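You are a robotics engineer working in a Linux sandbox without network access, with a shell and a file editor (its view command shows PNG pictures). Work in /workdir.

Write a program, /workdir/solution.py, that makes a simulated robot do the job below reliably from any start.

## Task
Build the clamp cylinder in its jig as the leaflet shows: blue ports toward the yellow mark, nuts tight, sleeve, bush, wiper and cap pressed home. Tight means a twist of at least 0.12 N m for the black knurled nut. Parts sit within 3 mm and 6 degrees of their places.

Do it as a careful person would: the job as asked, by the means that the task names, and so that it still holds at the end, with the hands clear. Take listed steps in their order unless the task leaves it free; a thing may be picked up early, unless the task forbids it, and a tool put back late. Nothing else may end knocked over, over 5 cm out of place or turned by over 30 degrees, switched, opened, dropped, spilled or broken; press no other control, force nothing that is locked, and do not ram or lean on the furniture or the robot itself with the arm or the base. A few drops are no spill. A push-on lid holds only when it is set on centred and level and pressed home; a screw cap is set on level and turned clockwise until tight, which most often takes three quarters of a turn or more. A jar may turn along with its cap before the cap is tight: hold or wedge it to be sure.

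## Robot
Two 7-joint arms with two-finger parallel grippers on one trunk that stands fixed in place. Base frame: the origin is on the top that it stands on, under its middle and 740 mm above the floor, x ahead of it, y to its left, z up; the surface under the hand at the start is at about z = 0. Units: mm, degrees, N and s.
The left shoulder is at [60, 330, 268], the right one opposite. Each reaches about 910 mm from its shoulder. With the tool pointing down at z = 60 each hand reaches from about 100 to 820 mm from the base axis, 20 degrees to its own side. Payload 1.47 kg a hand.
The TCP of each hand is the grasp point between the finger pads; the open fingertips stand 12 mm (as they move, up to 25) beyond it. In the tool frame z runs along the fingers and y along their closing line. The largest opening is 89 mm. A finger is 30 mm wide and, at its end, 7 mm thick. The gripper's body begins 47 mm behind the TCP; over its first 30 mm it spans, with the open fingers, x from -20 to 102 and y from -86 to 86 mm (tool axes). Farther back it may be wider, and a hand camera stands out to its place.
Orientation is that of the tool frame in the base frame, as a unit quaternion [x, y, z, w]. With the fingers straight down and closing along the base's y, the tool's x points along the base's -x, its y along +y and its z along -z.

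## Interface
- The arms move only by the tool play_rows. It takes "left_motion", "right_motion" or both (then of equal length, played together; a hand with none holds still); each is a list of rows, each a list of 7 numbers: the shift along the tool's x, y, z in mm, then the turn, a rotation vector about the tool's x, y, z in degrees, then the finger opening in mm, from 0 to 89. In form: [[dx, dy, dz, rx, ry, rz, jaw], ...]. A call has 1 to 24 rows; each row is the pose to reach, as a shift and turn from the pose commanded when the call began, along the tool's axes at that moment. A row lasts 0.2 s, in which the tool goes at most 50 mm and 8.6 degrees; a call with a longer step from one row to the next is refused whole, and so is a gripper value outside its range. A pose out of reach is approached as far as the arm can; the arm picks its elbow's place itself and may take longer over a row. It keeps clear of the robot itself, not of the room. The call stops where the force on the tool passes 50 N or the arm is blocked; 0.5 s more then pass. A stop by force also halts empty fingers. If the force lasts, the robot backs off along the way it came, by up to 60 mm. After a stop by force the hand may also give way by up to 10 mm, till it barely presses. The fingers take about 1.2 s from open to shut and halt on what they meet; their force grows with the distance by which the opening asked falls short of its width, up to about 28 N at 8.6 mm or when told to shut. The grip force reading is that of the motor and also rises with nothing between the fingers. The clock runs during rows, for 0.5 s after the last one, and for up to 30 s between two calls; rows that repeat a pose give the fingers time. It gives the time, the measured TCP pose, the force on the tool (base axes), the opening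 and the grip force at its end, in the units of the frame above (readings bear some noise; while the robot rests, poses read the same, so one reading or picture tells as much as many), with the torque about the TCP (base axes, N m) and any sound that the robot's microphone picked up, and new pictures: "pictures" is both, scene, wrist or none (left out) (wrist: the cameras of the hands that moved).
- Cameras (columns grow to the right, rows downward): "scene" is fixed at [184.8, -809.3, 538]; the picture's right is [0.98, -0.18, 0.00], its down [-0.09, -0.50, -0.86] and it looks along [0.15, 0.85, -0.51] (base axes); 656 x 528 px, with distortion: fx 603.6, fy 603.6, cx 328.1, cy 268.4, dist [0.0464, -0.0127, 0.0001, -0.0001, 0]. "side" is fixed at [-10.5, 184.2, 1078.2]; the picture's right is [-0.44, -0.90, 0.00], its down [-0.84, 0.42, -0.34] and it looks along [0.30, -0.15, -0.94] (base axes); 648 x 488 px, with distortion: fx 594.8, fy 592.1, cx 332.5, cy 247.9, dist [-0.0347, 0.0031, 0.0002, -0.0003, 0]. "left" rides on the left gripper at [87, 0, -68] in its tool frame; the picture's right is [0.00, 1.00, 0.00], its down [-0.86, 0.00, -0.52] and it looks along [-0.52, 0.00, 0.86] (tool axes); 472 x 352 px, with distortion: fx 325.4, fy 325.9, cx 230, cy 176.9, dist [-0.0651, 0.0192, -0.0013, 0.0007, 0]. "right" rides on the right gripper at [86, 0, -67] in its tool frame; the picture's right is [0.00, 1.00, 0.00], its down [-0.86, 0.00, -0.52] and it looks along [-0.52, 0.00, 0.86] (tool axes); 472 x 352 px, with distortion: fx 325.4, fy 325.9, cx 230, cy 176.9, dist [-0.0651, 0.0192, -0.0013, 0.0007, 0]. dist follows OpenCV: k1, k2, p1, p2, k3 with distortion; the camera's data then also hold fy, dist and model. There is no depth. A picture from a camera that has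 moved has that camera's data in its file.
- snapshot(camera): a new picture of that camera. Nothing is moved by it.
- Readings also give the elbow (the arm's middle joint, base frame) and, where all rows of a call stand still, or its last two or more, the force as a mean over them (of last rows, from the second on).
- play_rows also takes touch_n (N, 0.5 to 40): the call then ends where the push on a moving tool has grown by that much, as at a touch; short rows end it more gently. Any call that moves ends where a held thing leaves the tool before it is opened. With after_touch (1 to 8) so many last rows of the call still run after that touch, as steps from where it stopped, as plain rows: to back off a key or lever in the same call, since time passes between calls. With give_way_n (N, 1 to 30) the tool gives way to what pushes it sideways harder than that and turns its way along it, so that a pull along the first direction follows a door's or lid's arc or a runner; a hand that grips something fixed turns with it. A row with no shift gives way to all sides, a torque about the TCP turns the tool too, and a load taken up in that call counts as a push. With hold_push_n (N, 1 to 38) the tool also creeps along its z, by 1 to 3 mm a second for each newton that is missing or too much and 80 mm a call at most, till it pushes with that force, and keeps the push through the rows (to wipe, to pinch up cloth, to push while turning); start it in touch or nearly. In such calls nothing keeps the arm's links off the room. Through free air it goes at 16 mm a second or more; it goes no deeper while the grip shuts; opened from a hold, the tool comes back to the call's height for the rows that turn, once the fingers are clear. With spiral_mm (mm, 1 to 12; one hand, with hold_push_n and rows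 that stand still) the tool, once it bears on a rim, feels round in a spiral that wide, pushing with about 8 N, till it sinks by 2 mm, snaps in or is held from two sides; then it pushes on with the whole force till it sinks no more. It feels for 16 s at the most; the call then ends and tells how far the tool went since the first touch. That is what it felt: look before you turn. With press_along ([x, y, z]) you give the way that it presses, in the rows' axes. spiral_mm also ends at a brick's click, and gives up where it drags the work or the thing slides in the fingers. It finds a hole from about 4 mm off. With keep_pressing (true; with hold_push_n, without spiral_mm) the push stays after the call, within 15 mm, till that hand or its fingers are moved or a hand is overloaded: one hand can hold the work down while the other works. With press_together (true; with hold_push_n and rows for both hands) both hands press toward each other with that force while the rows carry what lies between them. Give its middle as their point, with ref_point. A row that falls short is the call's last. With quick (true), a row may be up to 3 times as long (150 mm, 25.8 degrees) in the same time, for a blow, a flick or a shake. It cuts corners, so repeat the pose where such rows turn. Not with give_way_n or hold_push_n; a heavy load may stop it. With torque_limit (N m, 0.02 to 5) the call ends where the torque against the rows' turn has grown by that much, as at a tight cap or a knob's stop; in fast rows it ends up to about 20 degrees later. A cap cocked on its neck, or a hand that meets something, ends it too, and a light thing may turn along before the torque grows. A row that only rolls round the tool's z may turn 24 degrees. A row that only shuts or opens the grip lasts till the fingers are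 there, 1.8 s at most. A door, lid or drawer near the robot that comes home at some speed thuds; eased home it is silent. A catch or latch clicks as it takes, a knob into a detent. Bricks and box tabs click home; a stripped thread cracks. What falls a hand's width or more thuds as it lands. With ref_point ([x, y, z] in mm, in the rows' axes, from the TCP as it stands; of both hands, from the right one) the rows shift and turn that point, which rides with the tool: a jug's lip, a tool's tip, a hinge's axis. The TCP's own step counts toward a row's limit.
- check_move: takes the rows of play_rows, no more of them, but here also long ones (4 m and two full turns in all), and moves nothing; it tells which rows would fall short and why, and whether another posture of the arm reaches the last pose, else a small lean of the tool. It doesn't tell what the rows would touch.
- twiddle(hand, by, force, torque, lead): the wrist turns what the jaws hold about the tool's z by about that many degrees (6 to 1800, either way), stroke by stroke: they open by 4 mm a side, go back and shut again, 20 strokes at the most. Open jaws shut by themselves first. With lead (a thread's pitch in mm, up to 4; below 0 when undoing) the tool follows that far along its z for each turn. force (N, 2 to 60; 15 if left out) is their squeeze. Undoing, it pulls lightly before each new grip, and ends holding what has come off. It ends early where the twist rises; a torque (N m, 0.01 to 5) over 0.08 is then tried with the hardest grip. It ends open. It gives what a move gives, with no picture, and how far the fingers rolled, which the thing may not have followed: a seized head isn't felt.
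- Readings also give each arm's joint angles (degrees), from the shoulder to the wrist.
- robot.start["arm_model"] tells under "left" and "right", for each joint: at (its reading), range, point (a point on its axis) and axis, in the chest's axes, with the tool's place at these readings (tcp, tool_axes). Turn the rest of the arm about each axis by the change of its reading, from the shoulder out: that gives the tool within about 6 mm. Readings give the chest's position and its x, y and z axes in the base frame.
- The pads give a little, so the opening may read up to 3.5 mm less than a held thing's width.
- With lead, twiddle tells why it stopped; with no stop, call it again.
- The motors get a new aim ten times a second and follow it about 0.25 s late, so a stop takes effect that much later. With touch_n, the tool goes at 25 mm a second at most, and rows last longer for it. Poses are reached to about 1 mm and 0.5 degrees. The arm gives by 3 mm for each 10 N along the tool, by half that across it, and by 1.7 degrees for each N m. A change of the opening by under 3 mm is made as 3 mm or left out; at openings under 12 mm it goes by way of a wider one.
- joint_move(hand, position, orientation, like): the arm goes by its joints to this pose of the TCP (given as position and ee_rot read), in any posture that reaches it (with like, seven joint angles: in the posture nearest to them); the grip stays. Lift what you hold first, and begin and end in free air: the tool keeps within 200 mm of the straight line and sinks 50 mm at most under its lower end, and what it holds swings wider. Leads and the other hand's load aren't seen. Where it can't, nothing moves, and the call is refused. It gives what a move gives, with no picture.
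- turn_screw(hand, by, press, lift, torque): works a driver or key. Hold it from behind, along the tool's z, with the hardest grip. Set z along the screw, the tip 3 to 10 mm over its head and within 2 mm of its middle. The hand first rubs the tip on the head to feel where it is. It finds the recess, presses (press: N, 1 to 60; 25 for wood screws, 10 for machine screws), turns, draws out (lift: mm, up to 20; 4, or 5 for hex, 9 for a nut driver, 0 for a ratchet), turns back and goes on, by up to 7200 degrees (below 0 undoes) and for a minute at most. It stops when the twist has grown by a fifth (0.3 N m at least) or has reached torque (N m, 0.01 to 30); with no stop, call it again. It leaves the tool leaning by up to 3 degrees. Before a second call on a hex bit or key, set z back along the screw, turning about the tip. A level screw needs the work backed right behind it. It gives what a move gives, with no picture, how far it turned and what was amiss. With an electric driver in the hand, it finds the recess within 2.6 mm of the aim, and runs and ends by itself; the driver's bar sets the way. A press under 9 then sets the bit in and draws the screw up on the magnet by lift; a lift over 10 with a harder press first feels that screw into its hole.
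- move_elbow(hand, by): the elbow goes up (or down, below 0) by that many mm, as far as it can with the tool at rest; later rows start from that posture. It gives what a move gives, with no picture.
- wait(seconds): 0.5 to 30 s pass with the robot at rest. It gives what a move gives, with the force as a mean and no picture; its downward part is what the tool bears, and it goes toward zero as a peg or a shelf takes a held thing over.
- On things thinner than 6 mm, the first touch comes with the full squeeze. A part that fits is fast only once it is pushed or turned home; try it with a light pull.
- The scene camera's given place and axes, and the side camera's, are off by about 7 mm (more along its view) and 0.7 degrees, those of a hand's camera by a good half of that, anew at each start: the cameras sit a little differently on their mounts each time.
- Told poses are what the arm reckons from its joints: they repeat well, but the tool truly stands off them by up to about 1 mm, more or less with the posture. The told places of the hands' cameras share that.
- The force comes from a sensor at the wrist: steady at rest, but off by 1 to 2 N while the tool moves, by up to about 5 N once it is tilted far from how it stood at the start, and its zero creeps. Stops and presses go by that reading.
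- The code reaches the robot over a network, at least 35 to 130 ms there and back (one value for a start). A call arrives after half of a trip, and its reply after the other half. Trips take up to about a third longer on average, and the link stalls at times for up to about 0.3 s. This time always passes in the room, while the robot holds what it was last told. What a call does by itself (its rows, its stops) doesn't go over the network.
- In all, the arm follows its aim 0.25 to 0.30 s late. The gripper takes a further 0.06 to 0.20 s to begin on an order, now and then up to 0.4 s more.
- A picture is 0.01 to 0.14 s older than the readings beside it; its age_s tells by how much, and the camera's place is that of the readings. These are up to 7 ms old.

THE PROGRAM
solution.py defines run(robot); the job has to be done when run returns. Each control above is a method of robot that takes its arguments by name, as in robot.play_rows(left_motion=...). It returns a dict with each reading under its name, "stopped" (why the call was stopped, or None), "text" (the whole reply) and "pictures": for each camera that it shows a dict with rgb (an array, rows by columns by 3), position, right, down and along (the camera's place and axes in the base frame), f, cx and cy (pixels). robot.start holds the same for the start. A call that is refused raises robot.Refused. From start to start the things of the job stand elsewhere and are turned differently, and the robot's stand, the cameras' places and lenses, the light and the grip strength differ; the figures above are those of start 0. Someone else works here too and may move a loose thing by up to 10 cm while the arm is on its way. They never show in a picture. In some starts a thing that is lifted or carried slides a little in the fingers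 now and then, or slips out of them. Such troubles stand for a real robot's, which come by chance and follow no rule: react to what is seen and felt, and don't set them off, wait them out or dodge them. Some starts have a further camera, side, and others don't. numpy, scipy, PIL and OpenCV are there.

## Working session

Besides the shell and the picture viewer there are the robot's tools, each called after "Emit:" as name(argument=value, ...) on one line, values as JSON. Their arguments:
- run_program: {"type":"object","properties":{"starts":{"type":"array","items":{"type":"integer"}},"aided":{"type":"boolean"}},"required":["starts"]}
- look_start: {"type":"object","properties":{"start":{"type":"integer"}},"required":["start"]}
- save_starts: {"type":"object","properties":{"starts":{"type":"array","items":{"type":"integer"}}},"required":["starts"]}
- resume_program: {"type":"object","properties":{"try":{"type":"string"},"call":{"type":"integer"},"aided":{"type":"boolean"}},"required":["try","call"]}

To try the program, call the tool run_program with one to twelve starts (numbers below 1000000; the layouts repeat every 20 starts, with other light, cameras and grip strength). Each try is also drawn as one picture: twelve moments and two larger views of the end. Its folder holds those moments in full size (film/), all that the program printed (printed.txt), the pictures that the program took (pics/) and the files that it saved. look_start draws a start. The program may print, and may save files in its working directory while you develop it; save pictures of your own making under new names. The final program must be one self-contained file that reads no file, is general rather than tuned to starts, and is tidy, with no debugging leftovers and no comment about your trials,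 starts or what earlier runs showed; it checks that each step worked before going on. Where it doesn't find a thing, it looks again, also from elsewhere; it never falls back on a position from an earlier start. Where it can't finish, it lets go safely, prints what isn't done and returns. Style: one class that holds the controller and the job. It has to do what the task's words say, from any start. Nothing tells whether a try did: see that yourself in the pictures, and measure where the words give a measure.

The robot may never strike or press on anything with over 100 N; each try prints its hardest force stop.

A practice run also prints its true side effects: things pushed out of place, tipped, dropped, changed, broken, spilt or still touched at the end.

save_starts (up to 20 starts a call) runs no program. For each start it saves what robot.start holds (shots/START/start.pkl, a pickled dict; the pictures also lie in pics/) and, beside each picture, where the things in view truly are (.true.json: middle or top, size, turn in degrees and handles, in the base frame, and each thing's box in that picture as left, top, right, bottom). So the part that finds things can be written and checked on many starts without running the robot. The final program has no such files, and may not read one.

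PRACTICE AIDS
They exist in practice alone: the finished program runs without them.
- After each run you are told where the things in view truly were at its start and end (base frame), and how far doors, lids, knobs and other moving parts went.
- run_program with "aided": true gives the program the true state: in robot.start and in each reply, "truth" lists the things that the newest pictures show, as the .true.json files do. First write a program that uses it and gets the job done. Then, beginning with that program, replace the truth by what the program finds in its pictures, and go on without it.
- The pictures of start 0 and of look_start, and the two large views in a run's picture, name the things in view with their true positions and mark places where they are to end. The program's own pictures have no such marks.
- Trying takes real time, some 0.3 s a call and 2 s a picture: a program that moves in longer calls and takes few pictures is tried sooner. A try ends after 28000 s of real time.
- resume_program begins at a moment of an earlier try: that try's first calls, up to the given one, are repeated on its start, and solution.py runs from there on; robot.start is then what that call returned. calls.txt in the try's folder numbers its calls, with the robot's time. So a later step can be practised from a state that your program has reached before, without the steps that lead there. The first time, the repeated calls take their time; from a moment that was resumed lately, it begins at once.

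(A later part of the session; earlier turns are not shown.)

```bash
cd /workdir; sed -n 200,400p src/45_parts.py; cat src/50_planning.py
```

```text
        return sum(cv2.filter2D(self.layer(*key), -1, kernel, borderType=cv2.BORDER_CONSTANT)
                   for key, kernel in kernels.items())

    def peaks(self, pattern, yaws, reach, count, least):
        """(score, point on the ground, yaw) of the places that fit a pattern best."""
        best, best_yaw = np.zeros((2, *self.size), np.float32)
        for yaw in yaws:
            scores = self.scores(pattern, yaw, reach)
            best_yaw[scores > best] = yaw
            best = np.maximum(best, scores)
        found = []
        while len(found) < count and best.max() > least:
            row, column = np.unravel_index(best.argmax(), best.shape)
            found.append((best[row, column], self.points[row, column], float(best_yaw[row, column])))
            cv2.circle(best, (int(column), int(row)), round(0.6 * reach / self.cell), 0, -1)
        return found


def best_views(views, point, count=3):
    """The nearest views in which the point shows."""
    def shows(view):
        pixels = project(view, point + circle(8, 0, 6))
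        return np.mean(in_picture(view, pixels, 6) & (sample(view.blocked, pixels) == 0)) > 0.6
    return sorted(filter(shows, views), key=lambda view: np.linalg.norm(view.origin - point))[:count]


def find_furniture(views, jig):
    """The fixed things: floors to lie on, solids to keep off, spots that look like parts, the leaflet."""
    plan = Plan(views, (-100, -900), (1000, 900), 7.0)
    floors = [prism((0, 0), 0, 5000, 5000, 0, 0, 0),
              prism(jig.middle - 7.5 * heading(jig.yaw), jig.yaw, 67.5, 70, 0, 0, JIG_TOP)]
    screws = box((-45, 45), (-55, 55), [0]) @ turn_z(jig.yaw).T + jig.middle
    spots = [prism(screw, 0, 0, 0, 5.5, JIG_TOP, JIG_TOP + 6) for screw in screws]
    solids = spots + [prism(jig.middle + turn_z(jig.yaw + 90 * quarter) @ [34.8, side, 0], jig.yaw + 90 * quarter,
                            5.2, 6.6, 0, JIG_TOP, 22) for quarter in range(4) for side in (-18.1, 18.1)]
    for (half_x, half_y), (x, y, radius), stands in TRAYS:
        pattern = [("grey", TRAY_TOP, border(half_x, half_y, -22, -2), 1),
                   ("grey", TRAY_TOP, border(half_x, half_y, 4, 22), -1)]
        for _, middle, yaw in plan.peaks(pattern, range(0, 180, 5), math.hypot(half_x, half_y) + 30, 1, 0.65):
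            edge = [(box((-half_x, half_x), (-half_y, half_y), [TRAY_TOP]), GREYER)]
            tray = fit(views, edge, middle, turn_z(yaw), (5, 5, 0, 0, 0, 3), (9, 4, 2))
            socket = [(circle(radius, TRAY_TOP) + [x, y, 0], DARKER)]
            axes = max((tray.axes, turn_z(180) @ tray.axes), key=lambda axes: fit(
                views, socket, tray.position, axes, (1, 1, 0, 0, 0, 0), (3,)).match)
            floors.append(prism(tray.position, bearing(axes[:, 0]), half_x, half_y, 0, 0, TRAY_TOP))
            spots.append(prism(tray.position + axes @ [x, y, 0], 0, 0, 0, radius, TRAY_TOP, TRAY_TOP))
            solids += [prism(tray.position + axes @ [*stand[:2], 0], bearing(axes[:, 0]), *stand[2:4], 0,
                             TRAY_TOP, stand[4]) for stand in stands]
    pattern = [("wood", 0, border(8, 205, -99, 0, -14), 0.4), ("grey", 0, border(10, 205, -99, 0, 14), 0.6),
               ("wood", 0, border(10, 205, -99, 0, 14), -0.6),
               ("wood", 0, lambda x, y: (np.abs(x - 14) < 10) & (np.abs(np.abs(y) - 240) < 25), 0.2)]
    leaflets = []
    for _, foot, yaw in plan.peaks(pattern, jig.yaw + np.arange(-45, 46, 3), 270, 1, 0.6):
        leaflets.append(LEAFLET @ turn_z(yaw).T + foot)
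        solids += [prism(foot + (front + 137) / 2 * heading(yaw), yaw, (137 - front) / 2, 216, 0, 0, 2 * front + 44)
                   for front in range(-6, 120, 15)]
    label = prism(jig.middle - 59.5 * heading(jig.yaw), jig.yaw, 11, 35, 0, JIG_TOP, JIG_TOP)
    return Record(floors=floors, solids=solids, spots=spots, leaflets=leaflets, label=label)


def lying(yaw, dip=0.0):
    """The axes of a part that lies with its top toward yaw, that much below the level."""
    return turn_z(yaw) @ Rotation.from_euler("y", 90 + dip, degrees=True).as_matrix()


def fit_part(views, name, position, axes, spread, reaches=(5, 3, 2)):
    kind = PARTS[name]
    found = fit(views, kind.upright if axes[2, 2] > 0.8 else kind.tipped, position, axes, spread, reaches)
    found.name = name
    return found


def settle(views, name, way, foot, yaw):
    """The part that best explains a peak of its pattern, from the ways in which it can lie there."""
    kind = PARTS[name]
    if kind.on_bar and foot[2] == TRAY_TOP:
        foot = at_height(foot, BAR_TOP)
    upright = (foot + UP * kind.height / 2, turn_z(yaw), (3, 3, 4, 0, 0, 6 * bool(kind.period)))
    if way == "upright":
        guesses = [upright]
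    elif way == "lying":
        guesses = [(foot + UP * 13, lying(yaw, 7), (5, 5, 1, 1, 1, 5))]
    else:
        guesses = [upright] + [(foot + UP * kind.radius, lying(turn), (3, 3, 4, 4, 4, 25))
                               for turn in range(0, 360 if name == "bush" else 180, 45)]
    near = best_views(views, at_height(foot, foot[2] + min(kind.height, 20)))
    fits = [fit_part(near, name, *guess) for guess in guesses if near]
    return max(fits, key=lambda f: f.match + 0.05 * (f.tilt < 1), default=None)


def find_parts(views, wanted, furniture, known, low=(-60, -900), high=(950, 900)):
    """Looks for so many parts of each name, leaving out what the known solids cover."""
    views = copies(views)
    hide_solids(views, furniture.spots + known)
    for leaflet in furniture.leaflets:
        hide(views, leaflet)
    plan = Plan(views, low, high, 2.0, furniture.floors)
    parts, missing = [], dict(wanted)
    # The holes of the other parts look like nuts, so the nuts come last.
    for names in ([name for name in wanted if name != "nut"], [name for name in wanted if name == "nut"]):
        candidates = []
        for name in filter(wanted.get, names):
            kind = PARTS[name]
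            for way, pattern in kind.patterns.items():
                yaws = range(0, 360 if way == "lying" else kind.period or 1, 6)
                reach = 76 if way == "lying" else 1.4 * kind.radius + 12
                for score, foot, yaw in plan.peaks(pattern, yaws, reach, wanted[name] + 2, 0.3):
                    part = settle(views, name, way, foot, yaw)
                    if part:
                        on_label = name == "sleeve" and distances(foot, [furniture.label])[0] < 3
                        part.quality = part.match + 0.5 * score - 0.27 * on_label
                        candidates.append(part)
        for part in sorted(candidates, key=lambda part: -part.quality):
            taken = [solid for other in parts for solid in solids_of(other)]
            if part.quality > 0.7 and missing[part.name] and np.all(distances(part.position, taken) > 2):
                parts.append(part)
                missing[part.name] -= 1
                hide_solids(views, solids_of(part))
        plan.layers.clear()
    return parts


def refit(views, part, floors):
    """A known part's pose from close views. One that lies flat keeps to its ground."""
    kind, up = PARTS[part.name], part.axes[2, 2]
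    position, axes = part.position, part.axes
    ground = float(ground_under(position, floors))
    if abs(up) > 0.8:
        ground = BAR_TOP if kind.on_bar and position[2] - kind.height / 2 > (TRAY_TOP + BAR_TOP) / 2 else ground
        flat, turns = ground + kind.height / 2, (0, 0, 5 * bool(kind.period))
        axes = Rotation.align_vectors(np.sign(up) * UP, axes[:, 2])[0].as_matrix() @ axes
    else:
        flat, turns = ground + (13 if part.name == "piston rod" else kind.radius), (3, 3, 10)
    is_flat = abs(position[2] - flat) < 4
    found = fit_part(views, part.name, at_height(position, flat) if is_flat else position, axes,
                     (3, 3, 0.7 if is_flat else 3, *turns), (8, 4, 2))
    return found


def marked_face(part, axes):
    """The middle and normal of the face with a cover's port, or with the cap's opening, given its axes."""
    kind = PARTS[part.name]
    if kind.period:
        height = 10 if part.name == "end cover" else 18
        return part.position + axes @ [kind.radius, 0, height - kind.height / 2], axes[:, 0]
    return part.position - axes[:, 2] * kind.height / 2, -axes[:, 2]


def shows_mark(views, part, axes):
    """Whether the part has its port or opening where these axes put it; None if no view shows that face."""
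    middle, normal = marked_face(part, axes)
    if part.name == "cap":
        colours = face_colours(views, middle, normal, 2.5, 0.55)
        side = face_colours(views, part.position + UP * 6, UP, 4, 0.3) if abs(normal[2]) < 0.8 else colours
        if colours is None or side is None:
            return None
        return bool(np.median(colours[:, 0]) < min(85, 0.6 * np.median(side[:, 0]) if side is not colours else 85))
    colours = face_colours(views, middle, normal, 5, 0.25)
    if colours is None:
        return None
    red, blue, _ = tones(colours)
    return bool(np.percentile(blue - red, 80) > -0.17)


def face_colours(views, middle, normal, radius, least):
    """The colours round a face's middle in the view that shows it largest, in pixels a mm, if one does."""
    across = unit(np.cross(normal, UP if abs(normal[2]) < 0.8 else heading(0)))
    steps = np.linspace(-radius, radius, 5)
    points = middle + box(steps, steps, [0]) @ np.array([across, np.cross(normal, across), normal])
    colours = None
    for view in views:
        pixels, ray = project(view, points), view.origin - middle
        size = view.focal[0] * (ray @ normal) / (ray @ ray)
        if size > least and np.all(in_picture(view, pixels) & (sample(view.blocked, pixels) == 0)):
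            least, colours = size, sample(view.image, pixels)
    return colours


# ---------------------------------------------------------------- planning grips
#
# The hand always comes down and goes up vertically, so only its lowest pose has to be clear.

ROOMY = 6.0  # more clearance than this is of no further use
TIGHT = 1.5  # the least clearance to work with

# How each part is held: the height of the pads' middle on it, its width there,
# how far the fingertips may reach beyond, and the opening that is asked for.
GRIPS = {
    "end cover": (95, 68, 14, 58),
    "gasket": (2, 52, 7.5, 36),
    "piston rod": (97, 12, 12, 0),
    "blue seal": (3, 39, 5.5, 31),
    "white ring": (3, 39, 5.5, 30),
    "piston plate": (3, 38, 5.5, 29),
    "sleeve": (7, 20, 5, 11),
    "barrel": (51, 47, 5, 38),
    "rod cover": (19, 58, 6.5, 49),
    "nut": (10, 16, 6.5, 7),
    "bush": (18, 26, 4, 17),
    "wiper": (5, 23, 3.5, 14),
    "cap": (10, 16, 5, 7),
}


def shell(xs, ys, zs, gap):
    """Points on the faces of a box."""
    steps = [np.linspace(low, high, math.ceil(abs(high - low) / gap) + 1) for low, high in (xs, ys, zs)]
    points = box(*steps)
    return points[np.any((points == points.min(0)) | (points == points.max(0)), axis=1)]


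GRIPPER_BODY = np.vstack([shell((-24, 32), (-56, 56), (-75, -45), 9), shell((-36, 36), (-56, 56), (-150, -75), 12),
                          shell((-61, -36), (-40, 40), (-126, -79), 12), shell((36, 70), (-19, 19), (-120, -76), 9),
                          shell((70, 115), (-19, 19), (-115, -63), 9),
                          *(circle(50, z, 20) for z in range(-165, -290, -20))])


def gripper_points(opening):
    """Points on the outside of the hand, in the tool frame."""
    pad, tip = opening / 2, finger_reach(opening)
    knuckle = 55 + 34 * opening / OPEN
    finger = [shell((-15, 15), (pad, pad + 8.2), (tip - 24, tip), 5),
              shell((-15, 15), (pad + 1.8, pad + 8.2), (tip - 60, tip - 24), 6),
              shell((-9, 9), (pad + 8.2, pad + 14.3), (tip - 36, tip - 12), 6.2)]
    for share in np.linspace(0, 1, 7):
        outer = pad + 16 + share * (knuckle - pad - 16)
        finger.append(box(np.linspace(-17, 17, 5), np.linspace(pad + 8, outer, 4), [(tip - 36) * (1 - share) - 48 * share]))
    finger = np.vstack(finger + [shell((-17, 17), (50, knuckle), (-90, -48), 11)])
    return np.vstack([finger, finger * [1, -1, 1], GRIPPER_BODY])


def clearance(points, positions, frames, solids, most=ROOMY):
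    """How far the points stay off the solids in each pose; a gap above a solid counts threefold."""
    result = np.full(len(positions), most, np.float32)
    cloud = points.astype(np.float32) @ frames.transpose(0, 2, 1).astype(np.float32)
    cloud = (cloud + positions[:, None].astype(np.float32)).reshape(-1, 3)
    owner = np.repeat(np.arange(len(positions)), len(points))
    near = distances(positions, solids).min(0) < np.linalg.norm(points, axis=1).max() + most
    for solid in sorted(np.array(solids)[near].tolist(), key=lambda solid: -solid[7]):
        low = cloud[:, 2] < solid[7] + most / 3
        if not low.all():
            cloud, owner = cloud[low], owner[low]
        gaps = np.maximum(distances(cloud, [solid])[:, 0], 3 * (cloud[:, 2] - solid[7]))
        np.minimum.at(result, owner[gaps < most], gaps[gaps < most])
    return result


def crowding(gaps):
    """The cost of working with so little clearance."""
    return np.where(gaps < TIGHT, np.inf, ((ROOMY - gaps) / 3) ** 2)


def closing_lines(part, spare):
    """(camera yaw, width) of the ways to close on a part; with `spare`, also rough ones askew."""
    width, kind = GRIPS[part.name][1], PARTS[part.name]
    if abs(part.axes[2, 2]) < 0.8:
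        turns = range(0, 360, 10 if spare and kind.height < 30 else 180)
        return [(bearing(part.axes[:, 2]) + turn, round(np.abs(heading(turn)) @ [width, kind.height, 0]))
                for turn in turns]
    first = bearing(part.axes[:, 0]) + 45 * (part.name == "end cover")
    return [(first + turn, width) for turn in range(0, 360, kind.period or 15)]


def grip_point(part):
    return part.position + part.axes[:, 2] * (GRIPS[part.name][0] - PARTS[part.name].height / 2)


def grasp_pose(part, grasp):
    """The tool's pose that takes the part, as it lies, with that grasp."""
    axes = tool_axes(grasp.yaw, grasp.lean)
    return grip_point(part) - axes @ [grasp.aside, 0, finger_reach(grasp.closed) - grasp.depth], axes


def list_grasps(part, floors, solids, spare=False):
    """All ways to take a part that keep the hand clear of the solids, the best first."""
    point, (_, usual, deepest, squeeze) = grip_point(part), GRIPS[part.name]
    height = point[2] - ground_under(point, floors)
    flat = height < 5  # the fingertips have to go right down to the ground
    asides = (0, 6, -6, 10, -10) + (13, -13) * spare
    grasps = []
    for yaw, width in closing_lines(part, spare):
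        closed = squeeze if part.name == "gasket" else width
        for lean, aside in itertools.product([0] if flat else (0, 15, -15, 30, -30, -40, 50), asides):
            rise, fall = math.sin(math.radians(lean)), math.cos(math.radians(lean))
            most = min(deepest, (height - 2 - 15 * abs(rise) - aside * rise) / fall)
            cost = abs(lean) / 30 + (aside / 9) ** 2 + (width - usual) / 3
            grasps += [Record(yaw=yaw, lean=lean, aside=aside, depth=depth, width=width, closed=closed, flat=flat,
                              opening=width + 2 * gap, cost=cost + (deepest - depth) / deepest)
                       for depth in {most, min(most, 3.5)} if flat or depth >= 2.5 for gap in (6, 3)]
    for grasp in grasps:
        grasp.position, grasp.axes = grasp_pose(part, grasp)
    for opening, closed in {(grasp.opening, grasp.closed) for grasp in grasps}:
        group = [grasp for grasp in grasps if (grasp.opening, grasp.closed) == (opening, closed)]
        poses = np.array([g.position for g in group]), np.array([g.axes for g in group])
        gaps = np.minimum(clearance(gripper_points(opening), *poses, solids + solids_of(part)),
                          clearance(gripper_points(closed)[:-len(GRIPPER_BODY)], *poses, solids))
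        for grasp, cost in zip(group, crowding(gaps)):
            grasp.cost += cost
    return sorted((grasp for grasp in grasps if np.isfinite(grasp.cost)), key=lambda grasp: grasp.cost)


def held_as(part, position, axes, width):
    """A part as the tool at that pose holds it: in the tool frame."""
    return Record(name=part.name, position=axes.T @ (part.position - position), axes=axes.T @ part.axes,
                  width=width, either_end=part.either_end)


def held_bodies(held):
    """The outlines of a part in the fingers, which squeeze a gasket oval."""
    kind = PARTS[held.name]
    stretch = np.diag([1.1, (held.width + 2) / 52, 1]) if held.name == "gasket" else np.eye(3)
    return [(corners @ held.axes.T @ stretch @ held.axes, contrast) for corners, contrast in kind.tipped or kind.upright]


def frames_for(held, direction, yaws):
    """Tool frames that point the held part's axis upward (1), downward (-1) or level (0).

    The closing line stays level, across each of the yaws.
    """
    axis = held.axes[:, 2]
    if abs(axis[1]) > (0.2 if direction else 0.95):
        leans = [] if direction else [0, 15, -15]
    else:
        upright = math.degrees(math.atan2(axis[0], -axis[2]))
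        leans = [wrap(upright + turn) for turn in {1: [0], -1: [180], 0: [90, -90]}[direction]]
    return [tool_axes(yaw, lean) for lean in leans if abs(lean) < 105 for yaw in yaws]


def squared(axes, held, seat):
    """The tool axes nearest to the given ones that hold the part square to its seat."""
    if PARTS[held.name].period:
        return seat.axes @ held.axes.T
    return Rotation.align_vectors(UP, axes @ held.axes[:, 2])[0].as_matrix() @ axes


def list_releases(held, frames, middle, solids, drops):
    """Ways to let go of the held part over a place, each as low as the hand stays clear, the best first."""
    if not frames:
        return []
    frames = np.array(frames)
    positions = middle - frames @ held.position
    opening = max(held.width, GRIPS[held.name][1]) + 7
    points = np.vstack([gripper_points(opening), gripper_points(held.width)[:-len(GRIPPER_BODY)]])
    costs = np.array([crowding(clearance(points, positions + UP * drop, frames, solids)) + drop / 6 for drop in drops])
    costs += 1.5 * np.maximum(-frames[:, 2, 0] - 0.5, 0)  # the camera had better not hang low
    releases = [Record(position=position + UP * drops[k], axes=axes, drop=drops[k], cost=cost[k], opening=opening)
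                for position, axes, cost, k in zip(positions, frames, costs.T, costs.argmin(0))]
    return sorted((release for release in releases if np.isfinite(release.cost)), key=lambda r: r.cost)


HAND_CORNERS = np.vstack([box((-15, 15), (-50, 50), [20]), box((-20, 20), (-85, 85), (-40, -90)),
                          box((-60, 115), (-20, 20), (-65, -120)), box((-36, 36), (-55, 55), [-150])])


def postures_for(arm, positions, frames, seeds=None):
    """Joint angles for each pose, their cost (inf where the robot is in its own way) and the joints' places."""
    angles, costs, joints = inverse_kinematics(arm, positions, frames, seeds)
    hand = HAND_CORNERS @ frames.transpose(0, 2, 1) + positions[:, None]
    wrist = np.concatenate([joints[:, 5:], joints[:, 6:] - 97 * frames[:, None, :, 2]], 1)
    columns = arm.point[0, :2], arm.point[0, :2] * [1, -1]
    for points, column, least in ((hand, columns[0], 72), (hand, columns[1], 135), (wrist, columns[1], 205)):
        spare = np.linalg.norm(points[..., :2] - column, axis=2).min(1) - least
        costs = np.where(spare < 0, np.inf, costs + np.maximum(30 - spare, 0) / 15)
    stretch = np.linalg.norm(joints[:, 5] - joints[:, 1], axis=1)
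    return angles, costs + np.maximum(stretch - 580, 0) / 40 + np.maximum(-30 - angles[:, 5], 0) / 15, joints


def reach_costs(arm, stations, solids):
    """How hard it is for an arm to work at each station and a little above it, and its postures there."""
    positions, frames = np.array([s.position for s in stations]), np.array([s.axes for s in stations])
    angles, costs, joints = postures_for(arm, positions, frames)
    costs = np.maximum(costs, postures_for(arm, positions + UP * 70, frames, angles)[1])
    links = np.concatenate([joints[:, 3:-1] + share * np.diff(joints[:, 3:], axis=1) for share in (0, 0.3, 0.6)], 1)
    gaps = np.maximum(distances(links, solids), links[..., 2:] - np.array(solids)[:, 7]).min((1, 2))
    return np.where(gaps < 62, np.inf, costs), angles


# ---------------------------------------------------------------- the leaflet's steps

def make_step(name, foot, entry, fall=0, slack=4.5, pressed=False):
    """A part's foot comes to rest at `foot` and first meets the work at `entry`.

    It may slide down the last `fall` mm by itself, where the hand can't follow.
    """
    return Record(name=name, foot=foot, entry=entry, drops=tuple(range(0, fall + 1, 2)), slack=slack, pressed=pressed)


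NUT_CAUGHT = 128.0  # the middle of a nut that rests on the start of its thread
STEPS = [
    make_step("end cover", 10, 22),
    make_step("gasket", 30, 127, 50),
    make_step("piston rod", 27, 127),
    make_step("blue seal", 44, 154, 56),
    make_step("white ring", 50, 154, 56),
    make_step("piston plate", 56, 154, 56),
    make_step("sleeve", 62.5, 154, 56, pressed=True),
    make_step("barrel", 34, 154, 16),
    make_step("gasket", 90, 154, 16),
    make_step("rod cover", 85, 154),
    *[Record(**{**vars(make_step("nut", 112, 127, slack=8)), "drops": (2,)})] * 4,
    make_step("bush", 100, 154, 30, pressed=True),
    make_step("wiper", 123, 154, 16, pressed=True),
    make_step("cap", 141, 154, 4, slack=6, pressed=True),
]

# Where to try next when a part is held up: toward the camera, and along the closing line.
FEELS = ((1.3, 0), (-1.3, 0), (0, 1.2), (0, -1.2), (2.6, 0), (-2.6, 0), (1.4, 1.4), (-1.4, -1.4), (1.4, -1.4),
         (-1.4, 1.4), (0, 2.4), (0, -2.4), (3.8, 0), (-3.8, 0))
```

```bash
cd /workdir; cat src/60_class.py; cat tmp/full.py; cat devaid.py
```

```text
class Unfinished(Exception):
    """A step that could not be done."""


class Lost(Exception):
    """The part has left the fingers."""


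class CylinderBuilder:
    """The controller of both arms, and the job."""

    def __init__(self, robot):
        self.robot = robot
        self.state = dict(robot.start)
        self.arms = {hand: self.arm_model(hand) for hand in HANDS}
        self.aim = {hand: self.pose(hand) for hand in HANDS}
        self.jaw = dict.fromkeys(HANDS, OPEN)
        self.parked = set()
        self.refused = {hand: np.zeros((0, 7)) for hand in HANDS}  # postures that an arm did not get to
        self.mount = {hand: np.zeros(6) for hand in HANDS}
        self.balance = {}
        self.jig = None
        self.jig_by = {}  # the jig's middle as each hand's camera sees it
        self.views = []  # the latest pictures of the bench
        self.furniture = Record(floors=[], solids=[], spots=[], leaflets=[])
        self.bare = np.zeros((0, 3))  # points at which the bench was seen to be bare
        self.loose, self.built, self.held = [], [], None
        self.snaps = 0

    def arm_model(self, hand):
        model = self.robot.start["arm_model"][hand]
        return Record(at=np.array(model["at"]), range=np.array(model["range"]),
                      point=np.array(model["point"]), axis=np.array([unit(a) for a in model["axis"]]),
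                      tcp=np.array(model["tcp"]), tool=np.array(model["tool_axes"]).T,
                      chest=np.array(self.robot.start["chest position"]))

    # ------------------------------------------------------------ readings

    def call(self, control, **arguments):
        reply = getattr(self.robot, control)(**arguments)
        self.state.update(reply)
        self.snaps += "snap" in str(reply.get("heard", ""))
        held = self.held
        if held and ("left the tool" in str(reply["stopped"]) or self.opening(held.hand) < held.width - 4):
            self.aim[held.hand] = self.pose(held.hand)
            raise Lost
        return reply

    def pose(self, hand):
        return (np.array(self.state[f"{hand}_position"], float),
                Rotation.from_quat(self.state[f"{hand}_ee_rot"]).as_matrix())

    def force(self, hand):
        return np.array(self.state[f"{hand}_force"], float)

    def opening(self, hand):
        return self.state[f"{hand}_grip_width"]

    # ------------------------------------------------------------ motion

    def play(self, hand, poses, **options):
        """Takes the tool through the poses; tells whether it got to the last one."""
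        for first in range(0, len(poses), 24):
            batch = poses[first:first + 24]
            origin, axes = self.aim[hand]
            rows = [[*(axes.T @ (p - origin)).tolist(),
                     *Rotation.from_matrix(axes.T @ r).as_rotvec(degrees=True).tolist(), self.jaw[hand]]
                    for p, r in batch]
            reply = self.call("play_rows", **{f"{hand}_motion": rows}, **options)
            position, reached = self.pose(hand)
            miss = Rotation.from_matrix(reached.T @ batch[-1][1]).magnitude()
            slack = 6 + np.linalg.norm(self.force(hand))
            if reply["stopped"] or np.linalg.norm(position - batch[-1][0]) > slack or miss > 0.07:
                self.aim[hand] = (position, batch[-1][1] if miss < 0.015 else reached)
                return False
            self.aim[hand] = batch[-1]
        return True

    def move(self, hand, position=None, axes=None, step=40.0, **options):
        """A straight move, `step` mm to the row."""
        start, start_axes = self.aim[hand]
        shift = np.zeros(3) if position is None else np.asarray(position, float) - start
        turn = np.zeros(3) if axes is None else Rotation.from_matrix(start_axes.T @ axes).as_rotvec()
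        count = max(1, math.ceil(np.linalg.norm(shift) / step), math.ceil(np.linalg.norm(turn) / 0.14))
        shares = np.arange(1, count + 1) / count
        return self.play(hand, [(start + s * shift, start_axes @ Rotation.from_rotvec(s * turn).as_matrix())
                                for s in shares], **options)

    def shift(self, hand, by, **options):
        return self.move(hand, self.aim[hand][0] + by, **options)

    def feel(self, hand, position, limit=4.0, step=4.0):
        """A slow move that ends at a touch; tells whether the way was free."""
        rest = self.force(hand)
        for _ in range(6):
            if self.move(hand, position, step=step, touch_n=limit):
                return np.linalg.norm(self.force(hand) - rest) < limit + 1
            if not self.state["stopped"]:
                break
            self.shift(hand, min(1.0, np.linalg.norm(position - self.aim[hand][0]))
                       * unit(position - self.aim[hand][0]))
            if np.linalg.norm(self.force(hand) - rest) > min(0.5 * limit, 2.0):
                break
        return False

    def grip(self, hand, opening):
        self.jaw[hand] = float(np.clip(opening, 0, OPEN))
        self.move(hand)

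    def posture(self, hand):
        return np.array(self.state[f"{hand}_joint angles"], float)

    def carried(self, hand):
        """Points on the hand and on what it holds, in the tool frame."""
        points = gripper_points(self.jaw[hand])
        if self.held and self.held.hand == hand:
            kind = PARTS[self.held.name]
            hull = cylinder(1.4 * kind.radius, -kind.height / 2, kind.height / 2, 12)
            points = np.vstack([points, hull @ self.held.axes.T + self.held.position])
        return points

    def high_over(self, hand, position, axes, posture):
        """A place over the given one from which the arm can swing across everything, and its posture."""
        tallest = max([130] + [solid[7] for part in self.loose + self.built for solid in solids_of(part)])
        height = max(position[2], tallest + 55 - (self.carried(hand) @ axes[2]).min())
        inward = heading(bearing(self.arms[hand].point[0] - position))
        tops = np.array([at_height(position, height) + pull * inward for pull in (0, 30, 60, 100, 150, -60)])
        angles, costs, _ = postures_for(self.arms[hand], tops, np.array([axes] * len(tops)), [posture] * len(tops))
        first = np.argmax(np.isfinite(costs))
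        return tops[first], angles[first]

    def rise(self, hand):
        position, axes = self.aim[hand]
        top, _ = self.high_over(hand, position, axes, self.posture(hand))
        if apart(top, position) > 1:
            self.move(hand, at_height(position, min(top[2], position[2] + 80)))
        if top[2] > position[2] + 1:
            self.move(hand, top)

    def joint_move(self, hand, position, axes, posture):
        try:
            self.call("joint_move", hand=hand, position=np.asarray(position, float).tolist(),
                      orientation=Rotation.from_matrix(axes).as_quat().tolist(), like=posture.tolist())
        except self.robot.Refused:
            return False
        arrived = np.linalg.norm(self.pose(hand)[0] - position) < 5
        self.aim[hand] = (np.asarray(position, float), axes) if arrived else self.pose(hand)
        return arrived

    def swing(self, hand, position, axes, posture, detours=2):
        """A move by the joints high over the bench, by a detour where the direct way is not open."""
        arm = self.arms[hand]
        path = np.linspace(self.posture(hand), posture, 17)
        _, _, places, frames = forward_kinematics(arm, path)
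        gaps = clearance(self.carried(hand), places, frames, self.obstacles(), 30)
        if gaps.min() >= min(gaps[0], gaps[-1], 25) - 2 and self.joint_move(hand, position, axes, posture):
            return True
        if detours == 0:
            return False
        out = places[8] - at_height(arm.point[0], places[8, 2])
        via = at_height(arm.point[0], max(places[8, 2], 360)) + unit(out) * np.clip(np.linalg.norm(out), 300, 440)
        angles, costs, _ = inverse_kinematics(arm, via[None], frames[8:9], path[8:9])
        via, angles = (via, angles[0]) if np.isfinite(costs[0]) else (places[8], path[8])
        return (self.swing(hand, via, frames[8], angles, detours - 1)
                and self.swing(hand, position, axes, posture, detours - 1))

    def come_down(self, hand, position, axes, posture):
        """Brings the tool to a pose from above; tells whether it got there."""
        other = HANDS[1 - HANDS.index(hand)]
        if other not in self.parked:
            self.park(other)
        self.parked.discard(hand)
        self.rise(hand)
        top, high_posture = self.high_over(hand, position, axes, posture)
        if self.swing(hand, top, axes, high_posture) and (np.linalg.norm(top - position) < 1
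                                                          or self.move(hand, position)):
            return True
        self.refused[hand] = np.vstack([self.refused[hand], posture])
        return False

    def doubt(self, hand, posture):
        """An extra cost for a posture like those that the arm did not get to."""
        return 4 * ramp(np.abs(self.refused[hand] - posture).max(1), 60, 15).sum()

    def go_over(self, options, height):
        """Brings a hand to `height(option)` over the best option that it gets to; gives that one, or None."""
        options = list(options)
        for _ in range(min(len(options), 6)):
            option = min(options, key=lambda option: option.cost + self.doubt(option.hand, option.posture))
            options.remove(option)
            if self.come_down(option.hand, option.position + UP * height(option), option.axes, option.posture):
                return option
        return None

    def park(self, hand):
        """Takes a hand out of the way, high up at its own side."""
        self.rise(hand)
        arm = self.arms[hand]
        side = np.sign(arm.point[0, 1])
        for azimuth in (50, 30, 70, 10):
            position = at_height(arm.point[0], 330) + 320 * heading(side * azimuth)
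            axes = tool_axes(side * (azimuth + 60))
            if self.swing(hand, position, axes, inverse_kinematics(arm, position[None], axes[None])[0][0]):
                break
        self.parked.add(hand)

    # ------------------------------------------------------------ looking

    def view_of(self, picture, camera):
        """A picture, colour-balanced and with its camera's true place."""
        view = make_view(picture, camera)
        colour = bench_colour(view)
        if colour is not None:
            tint = self.balance.get(camera, WOOD / colour)
            self.balance[camera] = (tint * WOOD.sum() / (tint @ colour)).astype(np.float32)
        view.image *= self.balance.get(camera, 1.0)
        if camera in HANDS:
            view.tool, view.opening = self.pose(camera), self.opening(camera)
            view.told_origin = view.tool[0] + view.tool[1] @ CAMERA_PLACE
            remount(view, self.mount[camera])
        view.blocked = finger_mask(view)
        return view

    def look(self, camera):
        return self.view_of(self.robot.snapshot(camera=camera)["pictures"][camera], camera)

    def look_at(self, point, distance, hands=HANDS, leans=(31, 15, 0, -15), yaws=None):
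        """A picture of the point from about that far, by whichever hand and turn suits best."""
        options = []
        for hand in hands:
            turns = [(yaw, lean) for yaw in (range(0, 360, 15) if yaws is None else yaws) for lean in leans]
            frames = np.array([tool_axes(*turn) for turn in turns])
            positions = point - frames @ (CAMERA_PLACE + distance * CAMERA_AIM)
            angles, costs, _ = postures_for(self.arms[hand], positions, frames)
            costs += np.abs(angles - self.posture(hand)).max(1) / 300 + 0.3 * (hand in self.parked)
            costs[clearance(gripper_points(OPEN), positions, frames, self.obstacles(), 30) < 25] = np.inf
            costs += [abs(lean - leans[0]) / 40 for _, lean in turns]
            options += [Record(hand=hand, cost=cost, position=position, axes=axes, posture=posture)
                        for cost, position, axes, posture in zip(costs, positions, frames, angles) if np.isfinite(cost)]
        option = self.go_over(options, lambda _: 0)
        if option is None:
            return None
        if self.jaw[option.hand] < OPEN:
            self.grip(option.hand, OPEN)
        return self.look(option.hand)

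    def find_jig(self):
        """The jig's rough place, from the pictures of the start or else by searching the bench."""
        sightings = [spot_jig(self.view_of(picture, camera))
                     for camera, picture in self.robot.start["pictures"].items()]
        places = [(380, 100), (380, -150), (380, 350), (600, 0), (380, -400), (200, 0)]
        while True:
            score, middle, yaw = max(sightings, key=lambda s: s[0])
            if score > 0.6:
                view = self.look_at(at_height(middle, JIG_TOP), 380)
                score, middle, yaw = spot_jig(view) if view else (0, None, None)
                if score > 0.7:
                    self.jig = Record(middle=middle, yaw=yaw)
                    return view
            if not places:
                raise Unfinished("the jig was not found")
            view = self.look_at(at_height(places.pop(0), 0), 430)
            sightings = [spot_jig(view) if view else (0, None, None)]

    def on_jig(self, x, y, z=0.0):
        """A point given in the jig's own axes; the yellow mark lies toward its -x."""
        return self.jig.middle + turn_z(self.jig.yaw) @ [x, y, z]

    def survey(self):
        """Pictures of the whole bench round the jig, and closer ones of the jig by each hand."""
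        views = [self.find_jig()]
        spots = [self.on_jig(x, y) for x in (-140, 110) for y in (-340, -115, 115, 340)]
        for hand in sorted(HANDS, key=lambda h: h in self.parked):
            shoulder, other = (self.arms[h].point[0] for h in (hand, HANDS[1 - HANDS.index(hand)]))
            base_yaw = bearing(self.jig.middle - shoulder) + np.sign(shoulder[1]) * 95
            for turn, lean, distance in ((-45, 0, 290), (0, 31, 280), (45, 10, 290)):
                views.append(self.look_at(self.on_jig(-10, 0, JIG_TOP), distance, [hand], (lean, lean - 10),
                                          base_yaw + turn + np.array([0, 10, -10])))
            own = [spot for spot in spots if apart(spot, shoulder) <= apart(spot, other)]
            for spot in sorted(own, key=lambda s: abs(s[1] - self.jig.middle[1])):
                views.append(self.look_at(spot, 420, [hand]) or self.look_at(spot, 520))
        views = [view for view in views if view]
        found = [calibrate([view for view in views if view.camera == hand], self.jig) for hand in HANDS]
        self.mount = {hand: mount for hand, (mount, _, _) in zip(HANDS, found)}
        self.jig_by = {hand: middle for hand, (_, middle, _) in zip(HANDS, found)}
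        self.jig = Record(middle=(found[0][1] + found[1][1]) / 2, yaw=(found[0][2] + found[1][2]) / 2)
        return views

def run(robot):
    b=Dev(Counter(robot))
    guarded(b,b.build)
import pickle, time, sys, traceback, os
np.set_printoptions(precision=1,suppress=True,linewidth=200)
class _P(pickle.Pickler):
    def reducer_override(self,o):
        if isinstance(o,SimpleNamespace):
            d=dict(vars(o))
            if 'image' in d:
                d['scale']=max(1,d['image'].max()/255); d['image']=cv2.imencode('.png',(d['image']/d['scale']).round().astype(np.uint8),[cv2.IMWRITE_PNG_COMPRESSION,1])[1]; d.pop('blocked',None)
            return (SimpleNamespace,(),d)
        return NotImplemented
def dump(name,obj):
    with open(name+'.pkl','wb') as f: _P(f).dump(obj)
def undump(path):
    made=[]
    def mk():
        made.append(Record()); return made[-1]
    class U(pickle.Unpickler):
        def find_class(self,m,n): return mk if n=='SimpleNamespace' else super().find_class(m,n)
    o=U(open(path,'rb')).load()
    for v in made:
        if hasattr(v,'image'):
            v.image=v.image.astype(np.float32) if v.image.ndim==3 else cv2.imdecode(v.image,1).astype(np.float32)*np.float32(v.scale)
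            if not hasattr(v,'blocked'): v.blocked=finger_mask(v)
    return o
def L(*a):
    with open('log.txt','a') as f: print(*a,file=f)
def show(b,h,tag=''):
    l=b.state; p,R=b.pose(h)
    L('   ',tag,'t',l['time'],p,'e',(p-b.aim[h][0]).round(1),'F',l[h+'_force'],'T',l[h+'_ft_torque'],'w',l[h+'_grip_width'],(l['stopped'] or '')[:60])
class Counter:
    """counts robot calls"""
    def __init__(s,r,n=0): s._r=r; s.n=n; s.start=r.start; s.Refused=r.Refused
    def __getattr__(s,k):
        f=getattr(s._r,k)
        def g(**a):
            s.n+=1
            try: return f(**a)
            except s.Refused as e:
                L('      REFUSED',k,str(e)[:110]); raise
        return g
TNAME={'end cover':'end cover','piston rod':'piston rod','black gasket':'gasket','blue piston seal':'blue seal','white guide ring':'white ring','dark piston plate':'piston plate','cylinder barrel':'barrel','rod cover':'rod cover','brass cushion sleeve':'sleeve','bronze rod bush':'bush','green wiper ring':'wiper','red thread cap':'cap','black knurled nut':'nut'}
def brief(a):
    if isinstance(a,SimpleNamespace):
        if hasattr(a,'image'): return f'view{getattr(a,"k","")}'
        if hasattr(a,'lean'): return f'grasp({getattr(a,"hand","")} yaw{a.yaw:.0f} lean{a.lean} aside{a.aside} d{a.depth:.1f} o{a.opening} c{a.cost:.1f})'
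        if hasattr(a,'name') and hasattr(a,'position'): return f'{a.name}@{a.position} z{a.axes[:,2].round(2).tolist()}'
        if hasattr(a,'name'): return a.name
        return '{'+' '.join(f'{k}={brief(v)}' for k,v in vars(a).items() if k not in('axes','posture','seat'))+'}'
    if callable(a): return 'fn'
    if isinstance(a,(list,tuple)): return '['+','.join(map(brief,a[:4]))+']'
    if isinstance(a,(float,np.floating)): return f'{a:.2f}'
    if isinstance(a,np.ndarray) and a.size>7: return 'arr'
    return str(a)
QUIET={'call','pose','force','opening','play','move','shift','grip','posture','carried','high_over','rise','view_of','look','on_jig','arm_bases','things','obstacles','missing','seat','ways_to_seat','ways_aside','in_reach','arm_model','joint_move','swing','still_held','build','roll','doubt','go_over','grasp_to_move','shielded'}
class Dev(CylinderBuilder):
    stack=[]; nview=0; keep=True; cpu=0
    def call(s,control,**k):
        try: r=super().call(control,**k)
        except Lost:
            L('      LOST',s.state['time'],control,s.state['stopped'],s.held.name,s.pose(s.held.hand)[0],s.opening(s.held.hand),s.state.get('heard')); raise
        if r.get('heard'): L('      HEARD',r['time'],r.get('heard'))
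        if r.get('stopped') and 'as much as was asked' not in r['stopped'] : L('      STOPPED',r['time'],control,r['stopped'][:100])
        return r
    def look(s,camera):
        r=s.robot.snapshot(camera=camera); v=s.view_of(r['pictures'][camera],camera)
        v.truth=r.get('truth'); v.tag='/'.join(s.stack); v.time=s.state['time']; v.k=Dev.nview; Dev.nview+=1
        v.step=len(s.built)
        if s.keep and 'survey' not in s.stack:
            os.makedirs('v',exist_ok=True)
            dump(f'v/{v.k:03d}',dict(view=v,held=s.held,loose=s.loose,built=s.built,jig=s.jig,jig_by=s.jig_by,floors=s.furniture.floors))
            T=''
            if v.truth and s.jig:
                T=' '.join(f"{TNAME.get(t['name'],t['name'])[:7]}{(np.array(t['centre'])-s.jig.middle).round(1).tolist()}t{t['tilt']:.0f}" for t in v.truth if apart(t['centre'],s.jig.middle)<45 and (t['centre'][2]>100 or s.built and TNAME.get(t['name'])==s.built[-1].name))
            L('  '*len(s.stack)+f'look {v.k} {camera}',T)
        return v
    def cp(s,name):
        d={k:v for k,v in vars(s).items() if k not in('robot','views')}
        d['state']={k:v for k,v in d['state'].items() if k!='pictures'}
        dump(f'cp_{s.robot.n}',d); L('CP',name,'call',s.robot.n,'t',s.state['time'])
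        if not os.path.exists('views.pkl'): dump('views',s.views)
    def clear_jig(s):
        s.cp('clear'); return super().clear_jig()
    def install(s,step):
        s.cp(step.name); return super().install(step)
def _wrap(name):
    f=getattr(Dev,name)
    def g(s,*a,**k):
        quiet='survey' in s.stack or name in('come_down','park','feel','measure')
        ind='  '*len(s.stack)
        if not quiet: L(f'{ind}{name}({", ".join(map(brief,a))}) t{s.state["time"]:.0f}')
        if name=='measure_held': s.nom=s.held.position.copy(),s.held.axes.copy()
        s.stack.append(name); c=time.process_time()
        try: r=f(s,*a,**k)
        finally: s.stack.pop()
        if name=='feel': show(s,a[0],ind+f'feel->{r} to {a[1]}')
        elif name=='measure':
            T=[t for t in (a[1].truth or []) if TNAME.get(t['name'])==a[0].name]; e=min([a[0].position-t['centre'] for t in T]+[np.full(3,99.)],key=np.linalg.norm)
            L(ind+'measure',r,brief(a[0]),f'm{s.last_fit.match:.2f} n{s.last_fit.seen} err',e)
        elif name=='measure_held':
            h=s.held; v=a[0]; F=s.last_fit; T=[t for t in v.truth or [] if TNAME.get(t['name'])==h.name]
            t=min(T,key=lambda t:np.linalg.norm(t['centre']-v.tool[0]),default=None)
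            L(ind+f'HELD {h.name} m{F.match:.2f} fit',F.position-s.nom[0],'pitch',Rotation.from_matrix(F.axes@s.nom[1].T).as_rotvec(degrees=True)[1].round(1),'true',t and (v.tool[1].T@(t['centre']-v.tool[0])-s.nom[0]),t and t['tilt'])
        elif name=='come_down' and not r: L(ind+'come_down FAILED',a[0],a[1])
        elif not quiet and (r is not None): L(f'{ind}{name} -> {brief(r)} cpu{time.process_time()-c:.1f}')
        return r
    setattr(Dev,name,g)
for _n,_f in list(vars(CylinderBuilder).items()):
    if callable(_f) and not _n.startswith('_') and _n not in QUIET: _wrap(_n)
def restore(robot,folder,call,cls=None):
    cls=cls or Dev
    b=cls.__new__(cls); vars(b).update(undump(f'/workdir/runs/{folder}/cp_{call}.pkl')); b.views=undump(f'/workdir/runs/{folder}/views.pkl')
    b.robot=Counter(robot,call); b.state.update(robot.start); return b
def guarded(b,f):
    try: f(); print('DONE t',b.state['time'])
    except Exception as e:
        L(traceback.format_exc()); print('FAIL t',b.state['time'],len(b.built),repr(e)[:200],traceback.format_exc().splitlines()[-3:-1] if not isinstance(e,Unfinished) else '')
```

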